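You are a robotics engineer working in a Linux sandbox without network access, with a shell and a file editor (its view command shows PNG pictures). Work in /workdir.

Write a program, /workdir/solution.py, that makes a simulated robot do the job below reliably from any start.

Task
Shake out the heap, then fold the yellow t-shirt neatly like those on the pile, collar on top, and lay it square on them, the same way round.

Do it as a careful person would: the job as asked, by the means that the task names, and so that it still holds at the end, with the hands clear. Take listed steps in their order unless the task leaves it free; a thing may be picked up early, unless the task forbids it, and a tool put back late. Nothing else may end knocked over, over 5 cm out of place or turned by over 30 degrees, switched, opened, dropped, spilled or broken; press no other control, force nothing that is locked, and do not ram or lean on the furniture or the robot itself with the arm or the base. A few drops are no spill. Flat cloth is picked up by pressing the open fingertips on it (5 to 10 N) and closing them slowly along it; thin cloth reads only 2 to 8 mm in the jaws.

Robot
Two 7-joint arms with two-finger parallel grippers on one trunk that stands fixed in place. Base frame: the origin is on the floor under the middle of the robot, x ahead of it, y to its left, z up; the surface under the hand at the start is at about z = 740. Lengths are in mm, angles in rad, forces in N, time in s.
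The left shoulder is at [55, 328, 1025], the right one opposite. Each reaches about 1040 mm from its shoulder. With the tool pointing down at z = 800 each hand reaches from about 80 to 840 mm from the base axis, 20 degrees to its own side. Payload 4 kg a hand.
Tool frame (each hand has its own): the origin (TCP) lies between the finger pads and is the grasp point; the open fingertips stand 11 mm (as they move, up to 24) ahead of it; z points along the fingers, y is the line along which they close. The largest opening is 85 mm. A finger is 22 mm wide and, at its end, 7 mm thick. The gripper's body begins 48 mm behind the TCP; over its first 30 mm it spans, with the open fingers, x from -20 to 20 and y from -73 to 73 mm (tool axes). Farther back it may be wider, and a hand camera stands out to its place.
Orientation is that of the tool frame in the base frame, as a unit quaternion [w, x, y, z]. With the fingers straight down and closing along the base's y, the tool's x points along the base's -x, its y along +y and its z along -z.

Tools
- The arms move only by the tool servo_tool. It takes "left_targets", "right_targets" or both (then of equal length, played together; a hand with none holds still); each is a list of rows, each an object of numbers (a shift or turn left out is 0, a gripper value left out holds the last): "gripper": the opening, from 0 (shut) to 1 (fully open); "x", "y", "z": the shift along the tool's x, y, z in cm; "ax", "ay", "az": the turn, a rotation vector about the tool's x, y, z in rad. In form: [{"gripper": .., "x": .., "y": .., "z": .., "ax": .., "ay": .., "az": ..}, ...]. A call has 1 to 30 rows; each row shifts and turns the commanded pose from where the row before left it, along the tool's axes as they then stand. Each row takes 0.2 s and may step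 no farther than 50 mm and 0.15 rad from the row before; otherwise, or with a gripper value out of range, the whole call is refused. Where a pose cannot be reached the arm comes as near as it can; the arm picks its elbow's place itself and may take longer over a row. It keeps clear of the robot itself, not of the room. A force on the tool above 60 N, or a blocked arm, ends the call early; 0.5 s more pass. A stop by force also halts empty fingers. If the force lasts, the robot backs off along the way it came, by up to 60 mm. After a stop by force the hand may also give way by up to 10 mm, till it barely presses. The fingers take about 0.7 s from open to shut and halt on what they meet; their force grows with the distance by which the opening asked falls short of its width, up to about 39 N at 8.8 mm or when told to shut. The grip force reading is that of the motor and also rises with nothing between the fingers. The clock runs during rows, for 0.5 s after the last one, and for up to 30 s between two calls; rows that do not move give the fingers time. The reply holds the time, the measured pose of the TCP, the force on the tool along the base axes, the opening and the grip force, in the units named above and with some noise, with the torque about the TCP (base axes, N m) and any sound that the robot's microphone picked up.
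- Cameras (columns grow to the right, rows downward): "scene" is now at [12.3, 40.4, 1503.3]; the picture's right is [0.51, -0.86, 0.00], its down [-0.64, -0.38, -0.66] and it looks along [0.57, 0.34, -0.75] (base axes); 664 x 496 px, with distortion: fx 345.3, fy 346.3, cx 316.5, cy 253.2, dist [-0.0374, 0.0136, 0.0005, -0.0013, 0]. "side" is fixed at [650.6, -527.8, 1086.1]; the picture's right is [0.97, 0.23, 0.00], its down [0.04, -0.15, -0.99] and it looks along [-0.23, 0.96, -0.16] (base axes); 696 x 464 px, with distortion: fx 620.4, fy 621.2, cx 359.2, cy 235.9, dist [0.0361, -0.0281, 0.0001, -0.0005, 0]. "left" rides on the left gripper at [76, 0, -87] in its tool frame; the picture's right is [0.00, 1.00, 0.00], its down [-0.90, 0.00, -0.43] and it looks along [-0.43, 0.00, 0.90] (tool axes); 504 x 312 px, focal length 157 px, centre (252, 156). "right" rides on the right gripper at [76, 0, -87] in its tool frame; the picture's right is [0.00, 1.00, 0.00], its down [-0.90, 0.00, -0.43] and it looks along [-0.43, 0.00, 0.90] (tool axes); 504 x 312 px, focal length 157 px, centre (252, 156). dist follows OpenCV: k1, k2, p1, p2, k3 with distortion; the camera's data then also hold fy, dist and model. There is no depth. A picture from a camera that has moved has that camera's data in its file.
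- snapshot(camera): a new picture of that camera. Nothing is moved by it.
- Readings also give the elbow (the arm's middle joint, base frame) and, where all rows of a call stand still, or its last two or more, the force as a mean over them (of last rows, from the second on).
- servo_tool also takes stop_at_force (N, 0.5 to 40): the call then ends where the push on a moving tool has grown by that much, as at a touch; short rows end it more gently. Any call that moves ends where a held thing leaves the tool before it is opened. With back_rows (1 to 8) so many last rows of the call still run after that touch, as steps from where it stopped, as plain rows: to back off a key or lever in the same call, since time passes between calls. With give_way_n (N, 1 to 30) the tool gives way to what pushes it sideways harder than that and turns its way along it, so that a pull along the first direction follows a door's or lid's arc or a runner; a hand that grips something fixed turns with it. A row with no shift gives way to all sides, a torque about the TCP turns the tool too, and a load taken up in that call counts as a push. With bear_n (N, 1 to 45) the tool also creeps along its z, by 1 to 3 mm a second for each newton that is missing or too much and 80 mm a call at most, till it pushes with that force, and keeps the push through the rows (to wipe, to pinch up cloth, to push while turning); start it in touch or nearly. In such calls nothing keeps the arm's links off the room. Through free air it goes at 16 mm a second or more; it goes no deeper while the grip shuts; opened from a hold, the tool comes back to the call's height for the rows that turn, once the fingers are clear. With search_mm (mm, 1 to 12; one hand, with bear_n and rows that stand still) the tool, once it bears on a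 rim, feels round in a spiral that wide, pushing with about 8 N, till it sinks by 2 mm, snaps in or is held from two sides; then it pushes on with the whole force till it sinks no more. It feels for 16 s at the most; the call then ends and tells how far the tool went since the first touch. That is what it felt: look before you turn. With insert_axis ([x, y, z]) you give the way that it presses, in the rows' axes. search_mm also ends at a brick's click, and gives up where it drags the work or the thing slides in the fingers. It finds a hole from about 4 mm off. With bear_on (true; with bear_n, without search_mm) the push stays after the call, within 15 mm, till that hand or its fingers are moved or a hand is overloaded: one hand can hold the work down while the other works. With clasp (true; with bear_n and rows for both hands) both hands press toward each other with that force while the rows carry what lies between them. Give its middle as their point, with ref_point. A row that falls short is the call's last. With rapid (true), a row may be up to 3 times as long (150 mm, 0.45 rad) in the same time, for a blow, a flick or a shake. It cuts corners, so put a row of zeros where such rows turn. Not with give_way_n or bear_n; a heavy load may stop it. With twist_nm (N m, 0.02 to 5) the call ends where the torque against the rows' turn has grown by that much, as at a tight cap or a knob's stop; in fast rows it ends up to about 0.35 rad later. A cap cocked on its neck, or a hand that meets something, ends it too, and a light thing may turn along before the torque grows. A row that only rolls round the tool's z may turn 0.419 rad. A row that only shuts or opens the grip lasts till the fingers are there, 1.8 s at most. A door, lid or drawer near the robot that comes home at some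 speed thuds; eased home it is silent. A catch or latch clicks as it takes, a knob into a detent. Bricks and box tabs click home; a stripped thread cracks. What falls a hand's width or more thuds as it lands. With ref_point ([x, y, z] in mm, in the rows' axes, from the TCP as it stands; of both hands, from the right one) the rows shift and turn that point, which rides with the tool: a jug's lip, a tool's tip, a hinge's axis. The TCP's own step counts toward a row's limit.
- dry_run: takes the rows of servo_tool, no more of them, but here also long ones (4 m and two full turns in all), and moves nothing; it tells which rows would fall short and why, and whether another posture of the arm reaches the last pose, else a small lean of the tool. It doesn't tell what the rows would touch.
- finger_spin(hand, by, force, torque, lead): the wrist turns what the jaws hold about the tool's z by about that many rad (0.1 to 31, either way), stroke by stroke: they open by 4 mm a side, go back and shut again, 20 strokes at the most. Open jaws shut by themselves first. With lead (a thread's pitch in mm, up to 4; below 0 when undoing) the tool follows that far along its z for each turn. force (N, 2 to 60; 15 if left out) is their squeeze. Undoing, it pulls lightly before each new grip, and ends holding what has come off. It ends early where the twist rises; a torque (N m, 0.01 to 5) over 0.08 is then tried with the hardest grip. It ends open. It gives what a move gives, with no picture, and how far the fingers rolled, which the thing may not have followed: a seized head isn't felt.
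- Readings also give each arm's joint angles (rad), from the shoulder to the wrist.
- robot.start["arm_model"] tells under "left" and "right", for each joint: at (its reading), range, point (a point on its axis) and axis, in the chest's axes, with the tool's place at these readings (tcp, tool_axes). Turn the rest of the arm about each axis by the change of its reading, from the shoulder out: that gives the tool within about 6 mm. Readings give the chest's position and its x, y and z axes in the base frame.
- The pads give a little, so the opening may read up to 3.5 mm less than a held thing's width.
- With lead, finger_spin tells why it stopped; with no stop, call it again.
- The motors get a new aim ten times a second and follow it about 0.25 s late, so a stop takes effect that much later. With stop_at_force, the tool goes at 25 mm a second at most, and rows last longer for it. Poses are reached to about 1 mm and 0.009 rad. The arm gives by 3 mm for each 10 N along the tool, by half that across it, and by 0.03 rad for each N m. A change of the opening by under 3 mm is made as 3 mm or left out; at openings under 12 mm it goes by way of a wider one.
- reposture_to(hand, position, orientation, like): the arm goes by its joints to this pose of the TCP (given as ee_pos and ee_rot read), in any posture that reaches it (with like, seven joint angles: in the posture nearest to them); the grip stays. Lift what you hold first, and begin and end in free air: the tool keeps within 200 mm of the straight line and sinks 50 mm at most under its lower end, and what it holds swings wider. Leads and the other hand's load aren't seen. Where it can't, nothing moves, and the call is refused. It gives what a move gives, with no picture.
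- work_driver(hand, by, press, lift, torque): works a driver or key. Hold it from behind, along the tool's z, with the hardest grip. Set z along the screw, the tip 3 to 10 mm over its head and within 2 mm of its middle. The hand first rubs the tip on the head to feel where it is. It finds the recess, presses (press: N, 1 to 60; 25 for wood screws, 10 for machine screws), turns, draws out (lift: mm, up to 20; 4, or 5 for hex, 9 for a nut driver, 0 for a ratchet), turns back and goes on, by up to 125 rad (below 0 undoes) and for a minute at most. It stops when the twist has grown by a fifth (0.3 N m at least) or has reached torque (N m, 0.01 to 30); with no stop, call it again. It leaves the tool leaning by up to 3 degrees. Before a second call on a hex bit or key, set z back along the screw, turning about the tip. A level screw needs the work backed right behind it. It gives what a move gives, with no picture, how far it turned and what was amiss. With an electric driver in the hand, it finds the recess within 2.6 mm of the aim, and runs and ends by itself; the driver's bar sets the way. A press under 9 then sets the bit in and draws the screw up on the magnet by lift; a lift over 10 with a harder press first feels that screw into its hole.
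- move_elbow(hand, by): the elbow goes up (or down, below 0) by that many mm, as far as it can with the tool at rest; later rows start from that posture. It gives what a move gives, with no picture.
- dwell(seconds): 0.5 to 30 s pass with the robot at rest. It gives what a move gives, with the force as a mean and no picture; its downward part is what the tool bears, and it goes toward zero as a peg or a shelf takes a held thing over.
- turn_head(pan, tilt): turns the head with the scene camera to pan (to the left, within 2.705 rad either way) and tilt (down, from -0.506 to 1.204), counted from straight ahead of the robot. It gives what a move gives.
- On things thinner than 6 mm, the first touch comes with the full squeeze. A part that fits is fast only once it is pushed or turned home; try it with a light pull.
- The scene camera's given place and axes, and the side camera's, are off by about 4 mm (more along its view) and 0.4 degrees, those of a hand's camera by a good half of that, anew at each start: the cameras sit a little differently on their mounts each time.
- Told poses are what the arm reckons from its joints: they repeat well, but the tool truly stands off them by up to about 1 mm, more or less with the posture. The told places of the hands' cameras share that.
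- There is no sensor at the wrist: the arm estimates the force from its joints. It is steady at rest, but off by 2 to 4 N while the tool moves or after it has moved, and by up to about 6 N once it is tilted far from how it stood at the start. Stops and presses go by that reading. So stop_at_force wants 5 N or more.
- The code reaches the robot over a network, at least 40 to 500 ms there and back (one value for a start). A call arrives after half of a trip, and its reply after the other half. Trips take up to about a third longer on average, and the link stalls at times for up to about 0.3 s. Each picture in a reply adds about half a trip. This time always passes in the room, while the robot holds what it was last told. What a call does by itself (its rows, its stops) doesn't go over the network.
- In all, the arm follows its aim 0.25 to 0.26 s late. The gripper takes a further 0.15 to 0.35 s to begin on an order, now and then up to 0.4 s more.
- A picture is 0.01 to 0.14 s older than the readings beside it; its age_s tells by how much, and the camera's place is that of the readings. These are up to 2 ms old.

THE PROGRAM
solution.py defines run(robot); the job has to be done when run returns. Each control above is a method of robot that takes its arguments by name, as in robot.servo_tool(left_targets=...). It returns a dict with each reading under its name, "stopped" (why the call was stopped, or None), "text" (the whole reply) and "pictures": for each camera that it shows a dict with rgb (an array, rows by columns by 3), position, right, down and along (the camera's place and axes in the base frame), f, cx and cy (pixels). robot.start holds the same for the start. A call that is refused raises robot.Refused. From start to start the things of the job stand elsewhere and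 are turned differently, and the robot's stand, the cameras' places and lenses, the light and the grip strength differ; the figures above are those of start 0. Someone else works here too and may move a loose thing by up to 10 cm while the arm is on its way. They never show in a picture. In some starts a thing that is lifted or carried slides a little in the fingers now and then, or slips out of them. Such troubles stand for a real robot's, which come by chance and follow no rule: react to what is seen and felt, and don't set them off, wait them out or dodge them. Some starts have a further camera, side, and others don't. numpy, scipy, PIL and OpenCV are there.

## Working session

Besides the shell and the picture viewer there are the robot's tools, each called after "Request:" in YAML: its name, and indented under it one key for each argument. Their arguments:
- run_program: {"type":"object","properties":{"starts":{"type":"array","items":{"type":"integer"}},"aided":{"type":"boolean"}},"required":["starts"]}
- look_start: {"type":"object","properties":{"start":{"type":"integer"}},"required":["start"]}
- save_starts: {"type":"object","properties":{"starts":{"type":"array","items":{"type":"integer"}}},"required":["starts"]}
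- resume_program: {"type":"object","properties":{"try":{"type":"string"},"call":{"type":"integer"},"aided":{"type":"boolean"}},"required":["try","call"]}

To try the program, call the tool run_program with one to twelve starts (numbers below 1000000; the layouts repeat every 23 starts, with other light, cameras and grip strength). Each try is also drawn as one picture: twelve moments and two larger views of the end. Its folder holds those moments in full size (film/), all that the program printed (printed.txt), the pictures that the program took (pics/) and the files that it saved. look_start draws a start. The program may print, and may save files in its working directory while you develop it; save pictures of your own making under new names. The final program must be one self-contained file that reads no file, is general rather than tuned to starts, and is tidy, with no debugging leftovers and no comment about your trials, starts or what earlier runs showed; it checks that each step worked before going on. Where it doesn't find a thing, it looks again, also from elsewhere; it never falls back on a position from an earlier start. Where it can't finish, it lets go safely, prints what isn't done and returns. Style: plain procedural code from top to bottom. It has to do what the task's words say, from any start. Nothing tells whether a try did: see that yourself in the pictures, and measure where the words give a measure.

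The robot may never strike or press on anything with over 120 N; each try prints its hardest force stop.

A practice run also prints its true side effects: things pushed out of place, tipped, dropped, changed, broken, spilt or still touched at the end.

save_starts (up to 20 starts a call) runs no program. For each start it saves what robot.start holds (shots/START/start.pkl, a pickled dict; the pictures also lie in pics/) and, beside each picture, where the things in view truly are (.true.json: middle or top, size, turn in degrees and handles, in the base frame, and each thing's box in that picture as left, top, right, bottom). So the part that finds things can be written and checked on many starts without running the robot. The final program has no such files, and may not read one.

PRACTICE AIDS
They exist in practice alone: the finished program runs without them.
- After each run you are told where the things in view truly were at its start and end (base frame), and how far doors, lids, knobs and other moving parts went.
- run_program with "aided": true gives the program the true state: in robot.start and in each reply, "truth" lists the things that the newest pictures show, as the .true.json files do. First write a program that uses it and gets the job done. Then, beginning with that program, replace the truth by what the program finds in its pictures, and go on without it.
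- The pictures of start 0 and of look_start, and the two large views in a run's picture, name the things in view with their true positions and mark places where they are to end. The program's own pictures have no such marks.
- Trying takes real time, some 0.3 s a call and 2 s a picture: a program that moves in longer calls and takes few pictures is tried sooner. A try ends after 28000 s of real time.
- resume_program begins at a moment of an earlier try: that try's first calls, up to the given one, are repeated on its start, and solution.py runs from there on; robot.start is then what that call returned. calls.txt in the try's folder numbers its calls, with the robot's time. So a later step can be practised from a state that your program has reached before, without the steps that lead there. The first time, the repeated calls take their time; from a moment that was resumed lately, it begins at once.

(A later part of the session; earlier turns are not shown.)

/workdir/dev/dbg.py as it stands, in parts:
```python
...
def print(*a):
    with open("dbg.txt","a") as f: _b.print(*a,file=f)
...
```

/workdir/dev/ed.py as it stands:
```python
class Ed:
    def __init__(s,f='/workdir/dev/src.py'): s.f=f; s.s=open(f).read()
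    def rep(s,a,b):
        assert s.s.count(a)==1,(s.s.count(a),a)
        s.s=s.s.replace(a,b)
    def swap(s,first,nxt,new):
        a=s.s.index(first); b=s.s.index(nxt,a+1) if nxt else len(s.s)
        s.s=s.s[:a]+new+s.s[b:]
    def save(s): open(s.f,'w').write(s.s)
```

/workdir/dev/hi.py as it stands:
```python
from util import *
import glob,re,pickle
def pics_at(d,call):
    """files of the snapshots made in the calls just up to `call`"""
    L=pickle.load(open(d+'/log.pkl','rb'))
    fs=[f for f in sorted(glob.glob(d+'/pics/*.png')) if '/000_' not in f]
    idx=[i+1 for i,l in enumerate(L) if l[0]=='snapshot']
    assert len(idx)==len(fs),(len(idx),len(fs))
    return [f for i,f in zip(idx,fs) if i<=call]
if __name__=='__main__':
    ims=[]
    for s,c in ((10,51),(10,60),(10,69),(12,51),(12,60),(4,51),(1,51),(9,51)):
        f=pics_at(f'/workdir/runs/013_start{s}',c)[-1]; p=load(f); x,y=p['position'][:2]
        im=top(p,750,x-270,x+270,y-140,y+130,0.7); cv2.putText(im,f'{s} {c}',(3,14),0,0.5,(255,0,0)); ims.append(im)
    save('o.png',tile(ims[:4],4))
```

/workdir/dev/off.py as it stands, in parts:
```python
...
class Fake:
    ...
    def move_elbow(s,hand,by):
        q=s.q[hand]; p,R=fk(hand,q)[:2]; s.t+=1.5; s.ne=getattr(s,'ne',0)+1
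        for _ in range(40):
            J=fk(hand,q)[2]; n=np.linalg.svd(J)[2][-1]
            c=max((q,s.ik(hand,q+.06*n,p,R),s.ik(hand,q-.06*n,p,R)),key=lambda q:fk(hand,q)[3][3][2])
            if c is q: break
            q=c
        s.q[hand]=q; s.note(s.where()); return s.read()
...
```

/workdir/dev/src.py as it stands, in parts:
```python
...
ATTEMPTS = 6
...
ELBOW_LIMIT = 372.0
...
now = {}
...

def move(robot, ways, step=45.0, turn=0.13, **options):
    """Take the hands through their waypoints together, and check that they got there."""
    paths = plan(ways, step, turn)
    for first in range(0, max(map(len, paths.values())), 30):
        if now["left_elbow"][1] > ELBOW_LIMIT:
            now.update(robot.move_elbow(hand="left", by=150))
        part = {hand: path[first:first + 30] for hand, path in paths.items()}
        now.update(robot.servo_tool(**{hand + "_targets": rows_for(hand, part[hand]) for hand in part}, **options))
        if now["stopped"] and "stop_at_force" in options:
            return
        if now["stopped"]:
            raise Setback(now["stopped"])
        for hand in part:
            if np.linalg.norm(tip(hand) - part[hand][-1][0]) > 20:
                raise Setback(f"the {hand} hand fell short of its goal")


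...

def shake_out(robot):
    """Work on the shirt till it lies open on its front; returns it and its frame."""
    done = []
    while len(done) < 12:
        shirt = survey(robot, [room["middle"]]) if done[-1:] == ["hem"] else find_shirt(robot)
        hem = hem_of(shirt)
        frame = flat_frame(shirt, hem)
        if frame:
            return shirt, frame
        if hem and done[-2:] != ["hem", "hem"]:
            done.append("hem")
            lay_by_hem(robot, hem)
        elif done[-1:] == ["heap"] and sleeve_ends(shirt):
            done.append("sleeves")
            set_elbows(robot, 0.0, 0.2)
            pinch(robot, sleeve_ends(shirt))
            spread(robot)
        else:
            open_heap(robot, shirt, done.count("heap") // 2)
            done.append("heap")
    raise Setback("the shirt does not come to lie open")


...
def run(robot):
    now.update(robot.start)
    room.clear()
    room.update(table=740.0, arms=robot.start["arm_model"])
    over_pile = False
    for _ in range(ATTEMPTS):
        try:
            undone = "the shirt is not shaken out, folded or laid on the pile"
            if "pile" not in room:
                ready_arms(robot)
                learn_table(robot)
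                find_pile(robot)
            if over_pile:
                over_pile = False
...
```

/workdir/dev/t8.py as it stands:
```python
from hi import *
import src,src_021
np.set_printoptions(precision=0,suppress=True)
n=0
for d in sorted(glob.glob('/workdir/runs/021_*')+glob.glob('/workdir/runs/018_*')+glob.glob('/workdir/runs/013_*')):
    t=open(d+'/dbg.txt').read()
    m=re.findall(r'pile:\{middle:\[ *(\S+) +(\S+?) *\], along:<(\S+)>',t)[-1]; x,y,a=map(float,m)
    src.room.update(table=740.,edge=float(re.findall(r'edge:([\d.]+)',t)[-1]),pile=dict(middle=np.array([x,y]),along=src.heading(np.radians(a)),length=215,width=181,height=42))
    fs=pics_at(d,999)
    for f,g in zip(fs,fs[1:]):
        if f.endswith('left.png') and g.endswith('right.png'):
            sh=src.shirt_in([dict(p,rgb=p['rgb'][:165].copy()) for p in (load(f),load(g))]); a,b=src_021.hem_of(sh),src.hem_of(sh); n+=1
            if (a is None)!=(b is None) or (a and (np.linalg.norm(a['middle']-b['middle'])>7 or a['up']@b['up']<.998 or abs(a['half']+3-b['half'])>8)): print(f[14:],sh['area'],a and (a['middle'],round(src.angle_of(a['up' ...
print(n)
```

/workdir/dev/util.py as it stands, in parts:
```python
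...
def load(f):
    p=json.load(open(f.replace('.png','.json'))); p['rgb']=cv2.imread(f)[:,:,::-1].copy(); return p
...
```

```bash
cd /workdir/dev && python3 - <<'E'
from ed import Ed
e=Ed()
e.rep('''        if now["left_elbow"][1] > ELBOW_LIMIT:
            now.update(robot.move_elbow(hand="left", by=150))
''','''        mind_wall(robot)
''')
e.rep('''def move(robot, ways''','''def mind_wall(robot):
    """Stand the left elbow up where it has sagged toward the wall."""
    if now["left_elbow"][1] > ELBOW_LIMIT or now["left_joint angles"][2] < -0.45:
        now.update(robot.move_elbow(hand="left", by=150))


def move(robot, ways''')
e.rep('''def shake_out(robot):
    """Work on the shirt till it lies open on its front; returns it and its frame."""''','''def shake_out(robot, attempt):
    """Work on the shirt till it lies open on its front, each attempt from another corner; returns it and its frame."""''')
e.rep('''        if hem and done[-2:] != ["hem", "hem"]:''','''        if hem and done and done[-2:] != ["hem", "hem"]:''')
e.rep('done.count("heap") // 2','(attempt + done.count("heap")) // 2')
e.rep('for _ in range(ATTEMPTS)','for attempt in range(ATTEMPTS)'); e.rep('shake_out(robot)\n','shake_out(robot, attempt)\n')
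e.save()
e=Ed('/workdir/dev/off.py')
e.rep("            if c is q: break\n","            if c is q or abs(q[2])<.35: break\n"); e.save()
E
grep -A7 "^def ready_arms" src.py; sed -i "s/float(re.findall(r'edge:(\[\\\\d.\]+)',t)\[-1\])/200./" t8.py; export OMP_NUM_THREADS=1; (python3 t8.py > a.txt & (python3 off.py 100 abort; python3 off.py 10 carry fold) > b.txt; wait); cat a.txt b.txt;  python3 - <<'E'
import pickle,glob
for s in range(23): S=pickle.load(open(f'/workdir/shots/{s}/start.pkl','rb')); print(s,S['left_joint angles'][:3],S['left_elbow'],S['left_ee_pos'])
E
```

```text
def ready_arms(robot):
    """Bring the hands apart and away from the wall, and the arms into their easy posture."""
    inward = [400, min(tip("left")[1], 330) - 80, 1060]
    move(robot, {"left": [(inward,)], "right": [([400, -330, 1060], pointing_down(PI / 2))]})
    settle_arm(robot, "left", np.array([440.0, 240.0, 1050.0]))
    settle_arm(robot, "right", PARKING["right"])


013_start1/pics/073_left.png 106776.0 None (array([ 464., -192.]), 1.34, 142)
013_start10/pics/064_left.png 135668.0 (array([550., 208.]), -1.52, 150) (array([557., 208.]), -1.52, 155)
013_start10/pics/076_left.png 136488.0 (array([550., 200.]), -1.58, 154) (array([548., 207.]), -1.54, 156)
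013_start12/pics/078_left.png 139096.0 (array([510., 192.]), -1.62, 160) (array([508., 202.]), -1.56, 162)
013_start12/pics/116_left.png 76468.0 (array([480., 133.]), -2.28, 155) None
013_start3/pics/067_left.png 139984.0 (array([505., 210.]), -1.5, 147) (array([514., 211.]), -1.5, 156)
013_start4/pics/078_left.png 133228.0 (array([512., 207.]), -1.56, 156) (array([510., 214.]), -1.52, 157)
013_start4/pics/087_left.png 104820.0 None (array([ 470., -185.]), 1.33, 147)
013_start5/pics/073_left.png 103224.0 (array([ 410., -164.]), 1.19, 149) None
013_start6/pics/075_left.png 106184.0 (array([ 428., -173.]), 1.27, 136) None
018_start16/pics/148_left.png 131692.0 (array([510., 244.]), -1.79, 149) None
021_start10/pics/163_left.png 132220.0 (array([548., 260.]), -1.58, 152) (array([550., 269.]), -1.65, 153)
021_start11/pics/076_left.png 139872.0 None (array([506., 271.]), -1.56, 156)
021_start13/pics/076_left.png 139500.0 (array([500., 304.]), -1.52, 150) (array([507., 304.]), -1.52, 159)
021_start15/pics/076_left.png 128940.0 (array([514., 259.]), -1.52, 150) (array([520., 266.]), -1.57, 154)
021_start19/pics/084_left.png 111068.0 (array([ 429., -114.]), 1.26, 144) None
021_start2/pics/093_left.png 111060.0 (array([ 526., -116.]), 1.33, 152) (array([ 531., -126.]), 1.39, 169)
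021_start3/pics/074_left.png 139108.0 (array([508., 259.]), -1.58, 156) (array([509., 270.]), -1.51, 155)
210
== c_abort right elbow y -697.0
  gap 30.73 wrist-wrist let_go:348/withdraw:332 n=1 seed13 L[ 594 -153  833] R[ 476 -148  830] q3 0.2 -1.0
  ey 574.93  let_go:348/withdraw:332 n=14 seed53 L[503 261 910] R[ 581 -244  913] q3 -1.2 -0.6
  ey 524.90  let_go:348/settle_arm:233 n=9 seed53 L[488 284 879] R[ 581 -244  913] q3 -1.0 -0.6
  ey 397.25  let_go:348/put_down:341 n=5 seed53 L[503  61 805] R[581 -44 808] q3 -0.8 -0.5
  lim -0.30 l7 let_go:348/withdraw:332 n=5 seed91 L[756 264 907] R[ 509 -154  913] q3 -0.3 -0.2
  lim -0.25 l7 let_go:348/withdraw:332/mind_wall:194 n=1 seed91 L[756  64 802] R[509  45 808] q3 -0.3 -0.1
  lim -0.06 l7 let_go:348/put_down:341 n=2 seed91 L[756  64 802] R[509  45 808] q3 -0.5 -0.1
== c_carry right elbow y -584.0
  gap 28.14 cam-palm take_by_crease:847/pinch:296 n=4 seed1 L[563  54 860] R[674  19 856] q3 0.6 -0.6
== c_fold right elbow y -653.0
  gap 25.69 cam-palm take_by_crease:847/pinch:296 n=4 seed4 L[560  70 860] R[671  38 856] q3 0.6 -0.6
  gap 30.52 palm-palm fold_in_half:825/swing_over:775/release:312 n=4 seed1 L[ 687 -157  833] R[ 574 -180  830] q3 0.2 -1.2
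  gap 33.35 palm-palm fold_in_half:825/swing_over:774 n=2 seed1 L[ 685 -118  788] R[ 571 -140  785] q3 0.2 -1.1
0 [-1.944, -0.703, -1.049] [153.1, 69.1, 1342.1] [307.5, 342.3, 1004.2]
1 [-1.557, -0.414, -0.864] [49.9, 157.1, 1408.0] [268.3, 373.4, 1033.9]
2 [-2.267, -0.543, -1.244] [195.1, 153.1, 1381.9] [325.9, 435.4, 1023.3]
3 [-1.248, -0.281, -0.826] [15.0, 217.1, 1428.0] [297.6, 350.2, 1088.8]
4 [-1.658, -0.464, -0.895] [68.9, 137.1, 1399.0] [269.1, 372.0, 1031.8]
5 [-1.951, -0.716, -0.937] [157.0, 67.0, 1339.2] [314.3, 335.1, 1072.5]
6 [-1.737, -0.464, -1.11] [83.0, 136.9, 1397.9] [299.8, 348.5, 1003.7]
7 [-1.613, -0.442, -0.932] [60.1, 146.0, 1403.0] [287.1, 359.2, 1053.5]
8 [-2.197, -0.525, -1.408] [178.0, 148.4, 1384.9] [386.1, 382.3, 1045.5]
9 [-0.079, 0.305, 0.609] [189.1, 346.9, 1424.8] [432.0, 539.7, 1065.6]
10 [-1.702, -0.48, -1.079] [77.0, 131.1, 1395.1] [319.8, 330.5, 1064.2]
11 [-2.276, -0.709, -1.255] [233.0, 112.0, 1339.9] [377.3, 390.9, 1026.1]
12 [-1.599, -0.457, -0.778] [58.0, 140.2, 1399.9] [255.4, 382.4, 1056.4]
13 [-1.375, -0.641, -0.744] [4.1, 81.0, 1359.9] [236.8, 292.5, 1037.3]
14 [0.23, 0.164, 0.785] [132.9, 320.0, 1439.0] [402.7, 480.3, 1112.6]
15 [-1.794, -0.531, -1.035] [100.1, 116.0, 1384.9] [288.4, 357.9, 1006.7]
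16 [-1.897, -0.244, -1.115] [86.0, 225.1, 1432.0] [307.5, 447.5, 1100.6]
17 [-2.005, -0.712, -0.827] [170.1, 74.1, 1340.0] [275.7, 369.1, 1066.1]
18 [-1.599, -0.464, -0.747] [57.9, 138.2, 1399.1] [255.0, 382.6, 1079.2]
19 [-1.658, -0.483, -0.85] [69.9, 130.0, 1395.0] [273.7, 369.1, 1072.4]
20 [-1.611, -0.447, -0.902] [60.1, 143.0, 1402.1] [286.2, 359.8, 1069.1]
21 [-1.246, -0.562, -0.75] [-20.0, 116.1, 1379.1] [228.8, 298.2, 1008.4]
22 [-1.604, -0.452, -0.848] [59.0, 141.9, 1401.0] [284.2, 361.3, 1104.5]
```

```bash
cd /workdir/dev && cat src.py
```

```text
"""Shake out a heaped t-shirt, fold it like those on the pile and lay it on them.

Lengths are in mm, angles in rad. A waypoint is (fingertip point, tool rotation, opening);
None, or an entry left out, keeps what was there before.
"""
import itertools

import cv2
import numpy as np
from scipy import ndimage, optimize
from scipy.spatial.transform import Rotation

ATTEMPTS = 6
PI = np.pi
HANDS = ("left", "right")
SIDE = {"left": 1, "right": -1}
OTHER = {"left": "right", "right": "left"}
UP = np.array([0.0, 0.0, 1.0])
UPRIGHT = (0.0, 0.0)

# The robot.
SHOULDER = {"left": np.array([60.0, 330.0, 1025.0]), "right": np.array([60.0, -330.0, 1025.0])}
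PARKING = {"left": np.array([440.0, 330.0, 1050.0]), "right": np.array([470.0, -400.0, 1050.0])}
ELBOW_LIMIT = 372.0
UPPER_ARM, FOREARM, WRIST_TO_TIP = 421.0, 314.0, 334.0
TCP_TO_TIP = 24.0
FULL_OPENING = 85.0
EMPTY_OPENING = 0.7
CAMERA_OUT, CAMERA_BACK = 76.0, 111.0
FINGER_ROW = 165

# The garment, lying flat, and how much of an edge the jaws take.
HEM_WIDTH, SHIRT_LENGTH, SLEEVE_SPAN = 315.0, 425.0, 470.0
BITE = 27.0
FOLD_LOSS = 10.0
HEM_TAPER = 14.0

# The map onto which pictures are laid.
CELL = 2.0
GRID = np.stack(np.meshgrid(np.arange(100, 1100, CELL), np.arange(-900, 700, CELL), indexing="ij"), -1)

now = {}
room = {}


class Setback(Exception):
    """A step did not work; the shirt has to be looked at anew."""


# ---------------------------------------------------------------- geometry

def unit(v):
    return np.asarray(v, float) / max(np.linalg.norm(v), 1e-9)


def heading(angle):
    return np.array([np.cos(angle), np.sin(angle)])


def angle_of(v):
    return float(np.arctan2(v[1], v[0]))


def wrap(angle):
    return (angle + PI) % (2 * PI) - PI


def left_of(v):
    return np.array([-v[1], v[0]])


def above(xy, height):
    return np.array([xy[0], xy[1], room["table"] + height])


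def turned(rotvec):
    return Rotation.from_rotvec(rotvec).as_matrix()


def pointing_down(yaw):
    """Fingers straight down, the camera side of the hand toward yaw."""
    c, s = np.cos(yaw), np.sin(yaw)
    return np.array([[c, s, 0.0], [s, -c, 0.0], [0.0, 0.0, -1.0]])


def tilted(R, toward, angle):
    """R with the fingertips swung toward a level direction."""
    return turned(angle * np.array([toward[1], -toward[0], 0.0])) @ R


def finger_drop(R, opening):
    """How far the lowest finger corner stands under the point where the shut tips meet."""
    retreat = 56.7 - np.sqrt(57.0 ** 2 - (opening / 2 - 6) ** 2)
    return (opening / 2 + 7) * abs(R[2, 1]) + 11 * abs(R[2, 0]) - retreat * abs(R[2, 2])


def reach_fault(hand, point, R):
    """1 where the wrist would be too far out or bent too much, -1 where too near, else 0."""
    wrist = point - SHOULDER[hand] - WRIST_TO_TIP * R[:, 2]
    span, level = np.linalg.norm(wrist), np.linalg.norm(wrist[:2])
    if span > 712:
        return 1
    if span < 290:
        return -1
    pitch = np.arctan2(level, wrist[2]) + np.arccos((FOREARM ** 2 + span ** 2 - UPPER_ARM ** 2) / (2 * FOREARM * span))
    forearm = np.append(np.sin(pitch) * unit(wrist[:2]), np.cos(pitch))
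    return int(forearm @ R[:, 2] < np.cos(1.85))


def within_reach(hand, point, R):
    """R, leant no more than the arm needs to bring the fingertips to point."""
    fault = reach_fault(hand, point, R)
    if not fault:
        return R
    straight = unit(point - SHOULDER[hand])
    axis = unit(np.cross(R[:, 2], straight))
    bad, good = 0.0, np.arccos(min(R[:, 2] @ straight, 1.0)) if fault > 0 else -1.0
    for _ in range(10):
        lean = (bad + good) / 2
        if reach_fault(hand, point, turned(axis * lean) @ R) == fault:
            bad = lean
        else:
            good = lean
    return turned(axis * good) @ R


# ---------------------------------------------------------------- moving

def rotation(hand):
    w, x, y, z = now[hand + "_ee_rot"]
    return Rotation.from_quat([x, y, z, w]).as_matrix()


def tip(hand):
    return np.array(now[hand + "_ee_pos"], float) + TCP_TO_TIP * rotation(hand)[:, 2]


def holds(hand):
    return EMPTY_OPENING < now[hand + "_opening"] < 17


def step_between(a, b):
    """Shift of the TCP and turn from pose a to pose b, in the tool axes of a."""
    shift = (b[0] - TCP_TO_TIP * b[1][:, 2]) - (a[0] - TCP_TO_TIP * a[1][:, 2])
    return a[1].T @ shift, Rotation.from_matrix(a[1].T @ b[1]).as_rotvec()


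def leg_poses(hand, start, waypoint, count):
    point, R, opening = (tuple(waypoint) + (None, None, None))[:3]
    point = start[0] if point is None else np.asarray(point, float)
    R = within_reach(hand, point, start[1] if R is None else R)
    turn = Rotation.from_matrix(start[1].T @ R).as_rotvec()
    poses = []
    for part in np.arange(1, count + 1) / count:
        between = start[0] + part * (point - start[0])
        poses.append((between, within_reach(hand, between, start[1] @ turned(part * turn)), opening))
    return poses


def plan(ways, step, turn):
    """Cut the hands' waypoints into equally many poses, no more than step and turn apart."""
    paths = {hand: [(tip(hand), rotation(hand), None)] for hand in ways}
    for waypoints in zip(*ways.values()):
        count = 1
        while True:
            legs = {hand: leg_poses(hand, paths[hand][-1], w, count) for hand, w in zip(ways, waypoints)}
            steps = [step_between(a, b) for hand, leg in legs.items() for a, b in zip(paths[hand][-1:] + leg, leg)]
            excess = max(max(np.linalg.norm(s) / step, np.linalg.norm(t) / turn) for s, t in steps)
            if excess <= 1:
                break
            if count > 200:
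                raise Setback("there is no smooth way for the arms")
            count = max(count + 1, int(count * min(excess, 3)))
        for hand, leg in legs.items():
            paths[hand] += leg
    return {hand: path[1:] for hand, path in paths.items()}


def rows_for(hand, poses):
    rows, last = [], (tip(hand), rotation(hand))
    for pose in poses:
        shift, turn = step_between(last, pose)
        row = dict(zip(("x", "y", "z", "ax", "ay", "az"), map(float, np.append(shift / 10, turn))))
        if pose[2] is not None:
            row["gripper"] = float(pose[2] / FULL_OPENING)
        rows.append(row)
        last = pose
    return rows


def mind_wall(robot):
    """Stand the left elbow up where it has sagged toward the wall."""
    if now["left_elbow"][1] > ELBOW_LIMIT or now["left_joint angles"][2] < -0.45:
        now.update(robot.move_elbow(hand="left", by=150))


def move(robot, ways, step=45.0, turn=0.13, **options):
    """Take the hands through their waypoints together, and check that they got there."""
    paths = plan(ways, step, turn)
    for first in range(0, max(map(len, paths.values())), 30):
        mind_wall(robot)
        part = {hand: path[first:first + 30] for hand, path in paths.items()}
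        now.update(robot.servo_tool(**{hand + "_targets": rows_for(hand, part[hand]) for hand in part}, **options))
        if now["stopped"] and "stop_at_force" in options:
            return
        if now["stopped"]:
            raise Setback(now["stopped"])
        for hand in part:
            if np.linalg.norm(tip(hand) - part[hand][-1][0]) > 20:
                raise Setback(f"the {hand} hand fell short of its goal")


def posture_for(hand, point, R, elbow):
    """The joint angles that bring the fingertips to point, with the elbow swung to the right by elbow."""
    model = {key: np.array(value, float) for key, value in room["arms"][hand].items()}

    def misfit(angles):
        axes = model["tool_axes"].T
        place = model["tcp"] + TCP_TO_TIP * axes[:, 2]
        for pivot, axis, angle in list(zip(model["point"], model["axis"], angles - model["at"]))[::-1]:
            turn = turned(angle * axis)
            place, axes = pivot + turn @ (place - pivot), turn @ axes
        return [*(now["chest position"] + place - point) / 300, *(axes - R).ravel(), angles[2] - SIDE[hand] * elbow]

    swing = -SIDE[hand] * angle_of(point - SHOULDER[hand])
    return optimize.least_squares(misfit, [swing, 0.45, 0, 1.4, 0, 1.4, -SIDE[hand] * angle_of(R[:, 0]) - swing]).x


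def settle_arm(robot, hand, point, elbow=0.3, yaw=None):
    """Go by the joints to point, with the elbow swung to the right by elbow and the camera side of the hand toward yaw."""
    R = within_reach(hand, point, pointing_down(-SIDE[hand] * PI / 2 if yaw is None else yaw))
    x, y, z, w = Rotation.from_matrix(R).as_quat()
    now.update(robot.reposture_to(hand=hand, position=(point - TCP_TO_TIP * R[:, 2]).tolist(), orientation=[w, x, y, z],
                                  like=posture_for(hand, point, R, elbow).tolist()))


def set_elbows(robot, *elbows):
    """Swing the elbows to the right, each so far that the next step keeps them off the wall and off each other."""
    for hand, elbow in zip(HANDS, elbows):
        settle_arm(robot, hand, tip(hand) - 15 * UP, elbow)


def park(robot, hands=HANDS):
    """Take hands out of each other's way and out of the head camera's view of the table."""
    move(robot, {hand: [(PARKING[hand], pointing_down(-SIDE[hand] * PI / 2))] for hand in hands})


def pair_way(stations, half, grips):
    """Waypoints of two hands that hold an edge between them.

    A station is (middle xy, height, the direction that the pair faces, how far the fingers tilt forward,
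    how far each hand tilts away from its own side); grips are the hands' rotations for a pair that faces along x.
    """
    ways = {hand: [] for hand in HANDS}
    for middle, height, facing, forward, inward in stations:
        for hand, tilt in zip(HANDS, inward):
            point = above(middle + SIDE[hand] * half * left_of(heading(facing)), height)
            ways[hand].append((point, tilted(turned(facing * UP) @ grips[hand], (forward, -SIDE[hand] * tilt), 1.0)))
    return ways


def pair_now():
    """Middle, half distance and facing of the two hands."""
    across = (tip("left") - tip("right"))[:2]
    return (tip("left") + tip("right"))[:2] / 2, np.linalg.norm(across) / 2, wrap(angle_of(across) - PI / 2)


def height_at(robot, spot, at_most):
    """The z at which the right hand's fingertips meet what lies at spot."""
    move(robot, {"right": [(above(spot, at_most + 100), None, 0), (above(spot, at_most),)]})
    move(robot, {"right": [(above(spot, -20),)]}, step=4, stop_at_force=6)
    if not now["stopped"]:
        raise Setback("the fingers felt no surface")
    z = tip("right")[2]
    move(robot, {"right": [(tip("right") + 100 * UP,), (tip("right") + 120 * UP, None, 50)]})
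    return z


def pinch(robot, spots, clearance=0.7, bite=BITE, approach=70.0):
    """Pinch up edges of the cloth; spots gives each hand (point of the edge, way into the cloth, rotation).

    One finger presses on the cloth and stays there, the other comes along the table toward it.
    """
    opening = bite + 19
    for height in (clearance, clearance - 1.5):
        down, shut = {}, {}
        for hand, (edge, inward, R) in spots.items():
            R = within_reach(hand, above(edge - 10 * inward, height), R)
            start = above(edge + (bite - opening / 2) * inward, height)
            travel = np.append(inward, 0) * opening / 2
            low = start + finger_drop(R, opening) * UP
            down[hand] = [(low + gap * UP, R, opening) for gap in (approach, 14, 4, 0)]
            shut[hand] = [(start + gone * travel + finger_drop(R, (1 - gone) * opening) * UP, R, left * opening)
                          for left, gone in ((0.75, 0.1), (0.5, 0.25), (0.28, 0.48), (0, 0.7), (0, 0.9), (0, 1))]
            shut[hand] += [(shut[hand][-1][0] + gap * UP,) for gap in (2, 12)]
        move(robot, down)
        move(robot, shut)
        spots = {hand: spot for hand, spot in spots.items() if not holds(hand)}
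        if not spots:
            return
    raise Setback("the fingers did not get hold of the cloth")


def release(robot, strokes, length=35.0):
    """Open the fingers, stroke the edge that they held flat the given way, and lift them."""
    ways = {}
    for hand, way in strokes.items():
        way = np.append(way, 0)
        here = tip(hand) + 17 * max(rotation(hand)[:, 2] @ way, 0) * UP
        ways[hand] = [(here + 2 * way, None, 20), (here + 4 * way,), (here + 6 * way,), (here + length / 2 * way + 2 * UP,),
                      (here + length * way + 6 * UP,), (here + (length + 5) * way + 45 * UP,)]
    move(robot, ways)


def shake(robot, hands, across, drop=90.0):
    """Jerk the hanging shirt down and up, then to and fro."""
    sideways = 45 * np.append(across, 0)
    offsets = [-drop * UP, 0 * UP] * (2 if drop else 0) + [sideways, -sideways, sideways, 0 * UP]
    move(robot, {hand: [(tip(hand) + offset, rotation(hand)) for offset in offsets for _ in range(2)] for hand in hands},
         step=140, turn=0.42, rapid=True)


def withdraw(robot):
    """Open the hands and lift them away, each toward its own side."""
    ways = {}
    for hand in HANDS:
        here = tip(hand)
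        space = np.clip(SIDE[hand] * (PARKING[hand][1] - here[1]), 0, 200)
        away, rise = np.array([0.0, SIDE[hand], 0.0]), max(room["table"] + 150 - here[2], 40)
        ways[hand] = [(here + min(gap, space) * away + gap * UP, None, 45) for gap in (0, 2, 5, 25)]
        ways[hand].append((here + space * away + rise * UP,))
    move(robot, ways)


def put_down(robot):
    """Lower what is held onto the middle of the table."""
    holding = [hand for hand in HANDS if holds(hand) and tip(hand)[2] > room["table"] + 45]
    if holding:
        shift = np.append(room["middle"] - np.mean([tip(hand)[:2] for hand in holding], axis=0), 0)
        together = HANDS if np.linalg.norm(tip("left") - tip("right")) < 350 else holding
        move(robot, {hand: [(tip(hand) + shift,), (above(tip(hand) + shift, 45),)] for hand in together})


def let_go(robot):
    """Put down whatever is held and park the open hands; a part that fails does not hold up the rest."""
    for part, *arguments in [(put_down,), (withdraw,)] + [(settle_arm, hand, PARKING[hand]) for hand in HANDS]:
        try:
            part(robot, *arguments)
        except (Setback, robot.Refused) as trouble:
            print("While letting go:", trouble)


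# ---------------------------------------------------------------- seeing

def pixels_of(picture, points):
    ray = points - np.asarray(picture["position"])
    depth = np.maximum(ray @ np.asarray(picture["along"]), 1e-3)
    x, y = ray @ np.asarray(picture["right"]) / depth, ray @ np.asarray(picture["down"]) / depth
    if picture.get("dist") is not None:
        k1, k2, p1, p2, k3 = picture["dist"]
        r = np.minimum(x * x + y * y, 3)
        scale = 1 + k1 * r + k2 * r ** 2 + k3 * r ** 3
        x, y = x * scale + 2 * p1 * x * y + p2 * (r + 2 * x * x), y * scale + p1 * (r + 2 * y * y) + 2 * p2 * x * y
    return picture["f"] * x + picture["cx"], picture.get("fy", picture["f"]) * y + picture["cy"]


def take(robot, camera):
    picture = dict(robot.snapshot(camera=camera)["pictures"][camera])
< truncated lines 370-649 >
...(robot, shirt, choice):
    """Go from end to end of the hanging shirt till the hands hold two far ends, then spread it."""
    handy = unit([300, 0] - shirt["middle"])
    corners = sorted(handy_corners(shirt),
                     key=lambda c: -np.linalg.norm(c[0] - shirt["middle"]) - 0.7 * (c[0] - shirt["middle"]) @ handy)
    first = corners[choice % len(corners)]
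    hand = "left" if first[0][1] > 0 else "right"
    set_elbows(robot, 0.0, 0.2)
    park(robot, [OTHER[hand]])
    pinch(robot, {hand: corner_spot(hand, first)})
    for regrips_left in (2, 1, 0):
        lay_strip(robot, hand)
        free, held = OTHER[hand], tip(hand)[:2]
        strip = shirt_in(look_down(robot, {free: room["middle"] + [0, 10 * SIDE[free]]}, 420))
        end = max(handy_corners(strip), key=lambda c: np.linalg.norm(c[0] - held))
        wide = np.linalg.norm(end[0] - held) > 0.8 * SLEEVE_SPAN or not regrips_left
        if not wide:
            release(robot, {hand: heading(SIDE[hand] * PI / 2)})
            park(robot, [hand])
        pinch(robot, {free: corner_spot(free, end)})
        if wide:
            return spread(robot)
        hand = free


def sleeve_ends(shirt):
    """Spots for both hands on a shirt that was spread slantwise: the end that hung lowest and the one opposite."""
    corners = handy_corners(shirt)
    lowest = max(corners, key=lambda c: c[0][0])
    opposite = max(corners, key=lambda c: np.linalg.norm(c[0] - lowest[0]))
    ends = sorted((lowest, opposite), key=lambda c: -c[0][1])
    if np.linalg.norm(lowest[0] - opposite[0]) < 0.75 * SLEEVE_SPAN or ends[0][0][1] - ends[1][0][1] < 150:
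        return None
    return {hand: corner_spot(hand, end) for hand, end in zip(HANDS, ends)}


def shows_emblem(picture):
    """Whether the shirt, hanging from its hem, turns its chest to the camera."""
    top = np.linspace(tip("left"), tip("right"), 61)[18:43]
    chest = top[:, None] - np.arange(250.0, 360.0, 4.0)[:, None] * UP
    red = ndimage.map_coordinates(picture["rgb"][..., 0].astype(float), pixels_of(picture, chest)[::-1], order=1)
    return np.mean(red < 0.58 * np.percentile(red, 75)) > 0.13


def lay_by_hem(robot, hem):
    """Hang the shirt from its hem corners, shake it and lay it out on its front with the hem to the left."""
    facing = angle_of(max(hem["up"], -hem["up"], key=lambda way: way @ (hem["middle"] * [1, -1])))
    grips = {hand: pointing_down(-SIDE[hand] * (PI / 2 - 0.2)) for hand in HANDS}
    set_elbows(robot, 0.0, 0.4)
    pinch(robot, {hand: (hem["middle"] + SIDE[hand] * (hem["half"] - 19) * left_of(heading(facing)), hem["up"],
                         turned(facing * UP) @ grips[hand]) for hand in HANDS}, approach=35)
    middle, half, facing = pair_now()
    centre, near_hand = room["middle"], [0.4 * max(SIDE[hand] * np.sin(facing), 0) for hand in HANDS]
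    lift = [(middle + 30 * hem["up"], 110, facing, 0, near_hand),
            ((middle + 120 * hem["up"] + centre) / 2, 330, 0.7 * facing, 0, near_hand), (centre, 540, 0, 0.5, UPRIGHT)]
    move(robot, pair_way(lift, half, grips))
    shake(robot, HANDS, heading(0), drop=0)
    facing = -PI / 2 if shows_emblem(take(robot, "scene")) else PI / 2
    turn = [(centre + [0, -100], 480, facing / 2, 0.28, (0.28, 0)), (centre + [0, -230], 440, facing, 0, (0.5, 0.2))]
    lay = [(centre + [0, dy], height, facing, 0, inward) for dy, height, inward in
           ((-190, 370, (0.5, 0.2)), (-20, 215, (0.3, 0.45)), (140, 35, (0.1, 0.45)), (175, 8, (0, 0.38)), (185, 6, (0, 0.3)))]
    for stations in (turn, lay):
        move(robot, pair_way(stations, half + 2, grips))
    release(robot, {hand: heading(PI / 2) for hand in HANDS}, 50)
    move(robot, {"right": [(tip("right") + [0, -200, 80],)]})


def frame_points(shirt, frame):
    """The shirt's cells as distances from its middle line and from its hem."""
    return ((shirt["cells"] - frame["origin"]) @ np.array([left_of(frame["up"]), frame["up"]]).T).T


def middle_line(shirt, origin, up, first, last):
    """The frame midway between the shirt's sides, as they run between two distances from the hem."""
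    (far, far_slope), (near, near_slope) = (rim_line(shirt, origin, up, s * left_of(up), first, last) for s in (1, -1))
    return {"origin": origin + (far - near) / 2 * left_of(up), "up": unit(up + (far_slope - near_slope) / 2 * left_of(up)),
            "widths": far + near + (far_slope + near_slope) * np.array([first, last])}


def flat_frame(shirt, hem):
    """The frame of a shirt that lies open on its front with the hem to the left, else None."""
    if hem is None or emblem_of(shirt) is not None or hem["up"][1] > -0.9:
        return None
    frame = middle_line(shirt, hem["middle"], hem["up"], 30, 210)
    u, v = frame_points(shirt, frame)
    lies_open = (v.max() > 0.94 * SHIRT_LENGTH and frame["widths"].min() > 0.9 * HEM_WIDTH
                 and abs(u[v > v.max() - 35].mean()) < 20 and min(u[v > 320].max(), -u[v > 320].min()) > 0.48 * HEM_WIDTH)
    return frame if lies_open and np.linalg.norm(shirt["middle"] - room["middle"]) < 110 else None


def shake_out(robot, attempt):
    """Work on the shirt till it lies open on its front, each attempt from another corner; returns it and its frame."""
    done = []
    while len(done) < 12:
        shirt = survey(robot, [room["middle"]]) if done[-1:] == ["hem"] else find_shirt(robot)
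        hem = hem_of(shirt)
        frame = flat_frame(shirt, hem)
        if frame:
            return shirt, frame
        if hem and done and done[-2:] != ["hem", "hem"]:
            done.append("hem")
            lay_by_hem(robot, hem)
        elif done[-1:] == ["heap"] and sleeve_ends(shirt):
            done.append("sleeves")
            set_elbows(robot, 0.0, 0.2)
            pinch(robot, sleeve_ends(shirt))
            spread(robot)
        else:
            open_heap(robot, shirt, (attempt + done.count("heap")) // 2)
            done.append("heap")
    raise Setback("the shirt does not come to lie open")


# ---------------------------------------------------------------- folding

def swing_over(robot, folds, way):
    """Carry held edges the given way in half circles over their creases.

    folds gives each hand (end point, its height, upright rotation, the stretch of the way in which it tilts back).
    """
    ways = {}
    for hand, (end, rest, upright, stretch) in folds.items():
        start, R = tip(hand)[:2], rotation(hand)
        rise, turn = 0.425 * np.linalg.norm(end - start), Rotation.from_matrix(R.T @ tilted(upright, -way, 0.6)).as_rotvec()
        ways[hand] = [(above(start + (end - start) * (1 - np.cos(PI * t)) / 2, 8 + (rest - 8) * t + rise * np.sin(PI * t)),
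                       R @ turned(np.interp(t, stretch, (0, 1)) * turn)) for t in np.linspace(0.1, 1, 10)]
    move(robot, ways)
    release(robot, {hand: way for hand in folds})


def fold_side(robot, shirt, frame, side):
    """Fold one side with its sleeve onto the back: side 1 is the far one.

    The hem is folded narrower than the shoulders, since it springs open a little when it is carried.
    """
    origin, up = frame["origin"], frame["up"]
    out, half = side * left_of(up), room["pile"]["width"] / 2
    u, v = frame_points(shirt, frame)
    u = side * u
    seam = u[v < 80].max()
    hem_corner, cuff = v[(u > seam - 45) & (u < seam - 15)].min() + 24, v[(v > 200) & (u > u[v > 200].max() - 28)].mean()
    spots, folds = {}, {}
    for hand, at, crease, rest in (("left", hem_corner, half - HEM_TAPER, 16), ("right", cuff, half + 1, 17 if side > 0 else 22)):
        edge = np.percentile(u[np.abs(v - at) < 10], 99)
        spots[hand] = (origin + at * up + edge * out, -out, pointing_down(angle_of(SIDE[hand] * up)))
        folds[hand] = (origin + at * up + (2 * crease - edge + BITE + FOLD_LOSS) * out, rest, spots[hand][2], (0.3, 1))
    set_elbows(robot, 0.15, 0.1)
    pinch(robot, spots)
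    swing_over(robot, folds, -out)
    shirt = survey(robot, shirt["outline"], 8.0)
    lower = middle_line(shirt, origin, up, 30, 210)
    offset, slope = rim_line(shirt, origin, up, out, 30, 370)
    u, v = frame_points(shirt, frame)
    creases = half - HEM_TAPER * np.array([1.0, 0.4])
    width = creases + (frame["widths"] / 2 if side > 0 else creases)
    if np.abs(lower["widths"] - width).max() > 24 or (side * u - offset - slope * v).max() > 16:
        raise Setback("a side fold is not straight")
    return shirt


def fold_in_half(robot, shirt, frame):
    """Fold the hem up onto the back of the shoulders; the right hand keeps low and tilts early to pass under the left arm."""
    lower, upper = (middle_line(shirt, frame["origin"], frame["up"], *part) for part in ((20, 180), (220, 385)))
    up, length = upper["up"], frame_points(shirt, upper)[1].max()
    crease = length - room["pile"]["length"]
    ready, spots, folds = {}, {}, {}
    for hand, tilts, ahead, stretch in (("left", (0.07, 0.28), 0, (0.55, 1)), ("right", (0.33, 0.12), 110, (0, 0.3))):
        out, offset = SIDE[hand] * left_of(lower["up"]), max(lower["widths"][0] / 2 - 28, 60)
        line, R = lower["origin"] + offset * out, pointing_down(angle_of(out))
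        edge = -rim_line(shirt, line, out, -lower["up"], -20, 21)[0]
        spots[hand] = (line + edge * lower["up"], lower["up"], tilted(R, -out, tilts[0]))
        ready[hand] = [(above(line + ahead * up, 60), spots[hand][2])]
        end = upper["origin"] + SIDE[hand] * offset * left_of(up) + (2 * crease - edge - BITE - 2 * FOLD_LOSS) * up
        folds[hand] = (end, 26, tilted(R, -out, tilts[1]), stretch)
    set_elbows(robot, -0.35, 0.35)
    move(robot, ready)
    pinch(robot, spots, 1.4, BITE + 3, 35)
    swing_over(robot, folds, up)
    move(robot, {hand: [(tip(hand) + np.append(SIDE[hand] * (40 * left_of(up) - 70 * up), 50),)] for hand in HANDS})
    shirt = survey(robot, [upper["origin"] + 0.75 * length * up], 14.0)
    box = box_of(shirt, up)
    if abs(box["width"] - room["pile"]["width"] - 6) > 22 or abs(box["length"] - room["pile"]["length"] - 6) > 22 or box["fill"] < 0.87:
        raise Setback("the folded shirt is not the size of those on the pile")
    return shirt


def take_by_crease(robot, shirt, frame):
    """See where the pile is now, and pinch the folded shirt's crease; returns the shirt's box and the grips."""
    note_pile(robot, room["pile"]["middle"], room["pile"]["height"])
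    box = box_of(shirt, frame["up"])
    up, half = box["along"], max(box["width"] / 2 - 30, 60)
    grips = {"left": tilted(pointing_down(-PI / 2), [0, -1], 0.35), "right": pointing_down(-PI / 2)}
    spots = {}
    for hand in HANDS:
        line = box["middle"] + SIDE[hand] * half * left_of(-up)
        edge = line - rim_line(shirt, line, left_of(up), -up, -20, 21)[0] * up
        spots[hand] = (edge, up, turned(angle_of(-up) * UP) @ grips[hand])
    settle_arm(robot, "left", tip("left") - 15 * UP, 0.2)
    settle_arm(robot, "right", above(box["middle"] + [20, -130], 220), 0.7, 0.0)
    pinch(robot, spots, 2.8, BITE + 8)
    return box, grips


def lay_on_pile(robot, box, grips):
    """Lift the folded shirt by its crease, turn it and lay it on the pile from the collar end back.

    The hands tilt differently, which keeps the wrists apart.
    """
    pile, up = room["pile"], box["along"]
    middle, half, facing = pair_now()
    top, hang = pile["height"], box["length"] - 26
    goal = angle_of(pile["along"]) - wrap(facing - angle_of(-up))
    ahead = heading(goal)
    end = pile["middle"] - (box["length"] / 2 - 30) * pile["along"]
    over = end + hang * ahead
    forward = np.clip((end[0] - 360) / WRIST_TO_TIP, -0.15, 0.4)
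    lift = [(middle + shift * up, height, facing - swing, 0, (0.35, 0.25))
            for shift, height, swing in ((15, 70, 0), (50, 170, 0), (70, top + hang + 30, 0.3))]
    turn = [(0.8 * lift[-1][0] + 0.2 * over, top + hang + 50, 0.35 * facing + 0.65 * goal, 0.05, (0.25, 0.15))]
    lay = [(end + out * hang * ahead, top + 18 + height * hang, goal, forward, UPRIGHT)
           for out, height in ((1.15, 1.08), (1.12, 0.92), (0.85, 0.82), (0.5, 0.62), (0.25, 0.37), (0.08, 0.13), (0, 0))]
    for stations, step in ((lift, 40), (turn, 40), (lay, 30)):
        move(robot, pair_way(stations, half, grips), step=step)
    leave = ((0, 0, 24), (0, 1, 24), (1, 2, 24), (3, 4, 55), (6, 7, 55), (10, 10, 55), (24, 30, 55), (30, 80, 55))
    move(robot, {hand: [(tip(hand) + np.append(-back * ahead, rise), None, opening) for back, rise, opening in leave]
                 for hand in HANDS})


def lies_neatly(robot):
    """Whether the top of the pile, seen from above, is the shirt as it should lie."""
    pile = room["pile"]
    top = measure_pile(robot, pile["middle"], pile["height"] + 25)
    if not top:
        return False
    sides = np.array([pile["along"], -pile["along"], left_of(pile["along"]), -left_of(pile["along"])]).T
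    overhang = np.percentile(top["cells"] @ sides, 99.9, axis=0) - np.percentile(pile["cells"] @ sides, 99.9, axis=0)
    print("overhang", overhang, (top["emblem"] - pile["emblem"]) @ sides)
    return (overhang.max() < 19 and top["along"] @ pile["along"] > np.cos(0.1) and top["fill"] > 0.87
            and abs((top["emblem"] - pile["emblem"]) @ left_of(pile["along"])) < 18)


def take_off_pile(robot):
    """Pluck a shirt that lies badly off the pile, and lay it on the table."""
    spot = room["pile"]["middle"]
    height = height_at(robot, spot, room["pile"]["height"] + 80) - room["table"]
    pinch(robot, {"right": (spot, heading(0), pointing_down(PI / 2))}, height + 2)
    move(robot, {"right": [(above(spot, 380),)]})
    lay_strip(robot, "right")
    let_go(robot)


def run(robot):
    now.update(robot.start)
    room.clear()
    room.update(table=740.0, arms=robot.start["arm_model"])
    over_pile = False
    for attempt in range(ATTEMPTS):
        try:
            undone = "the shirt is not shaken out, folded or laid on the pile"
            if "pile" not in room:
                ready_arms(robot)
                learn_table(robot)
                find_pile(robot)
            if over_pile:
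                over_pile = False
                take_off_pile(robot)
            shirt, frame = shake_out(robot, attempt)
            undone = "the shirt is not folded or laid on the pile"
            for side in (1, -1):
                shirt = fold_side(robot, shirt, frame, side)
            shirt = fold_in_half(robot, shirt, frame)
            undone = "the shirt does not lie neatly on the pile"
            box, grips = take_by_crease(robot, shirt, frame)
            over_pile = True
            lay_on_pile(robot, box, grips)
            let_go(robot)
            neat = lies_neatly(robot)
            park(robot)
            if neat:
                print("Done: the shirt lies folded on the pile.")
                return
        except (Setback, robot.Refused) as trouble:
            print("Setback:", trouble)
            let_go(robot)
    print("Not done:", undone)
```

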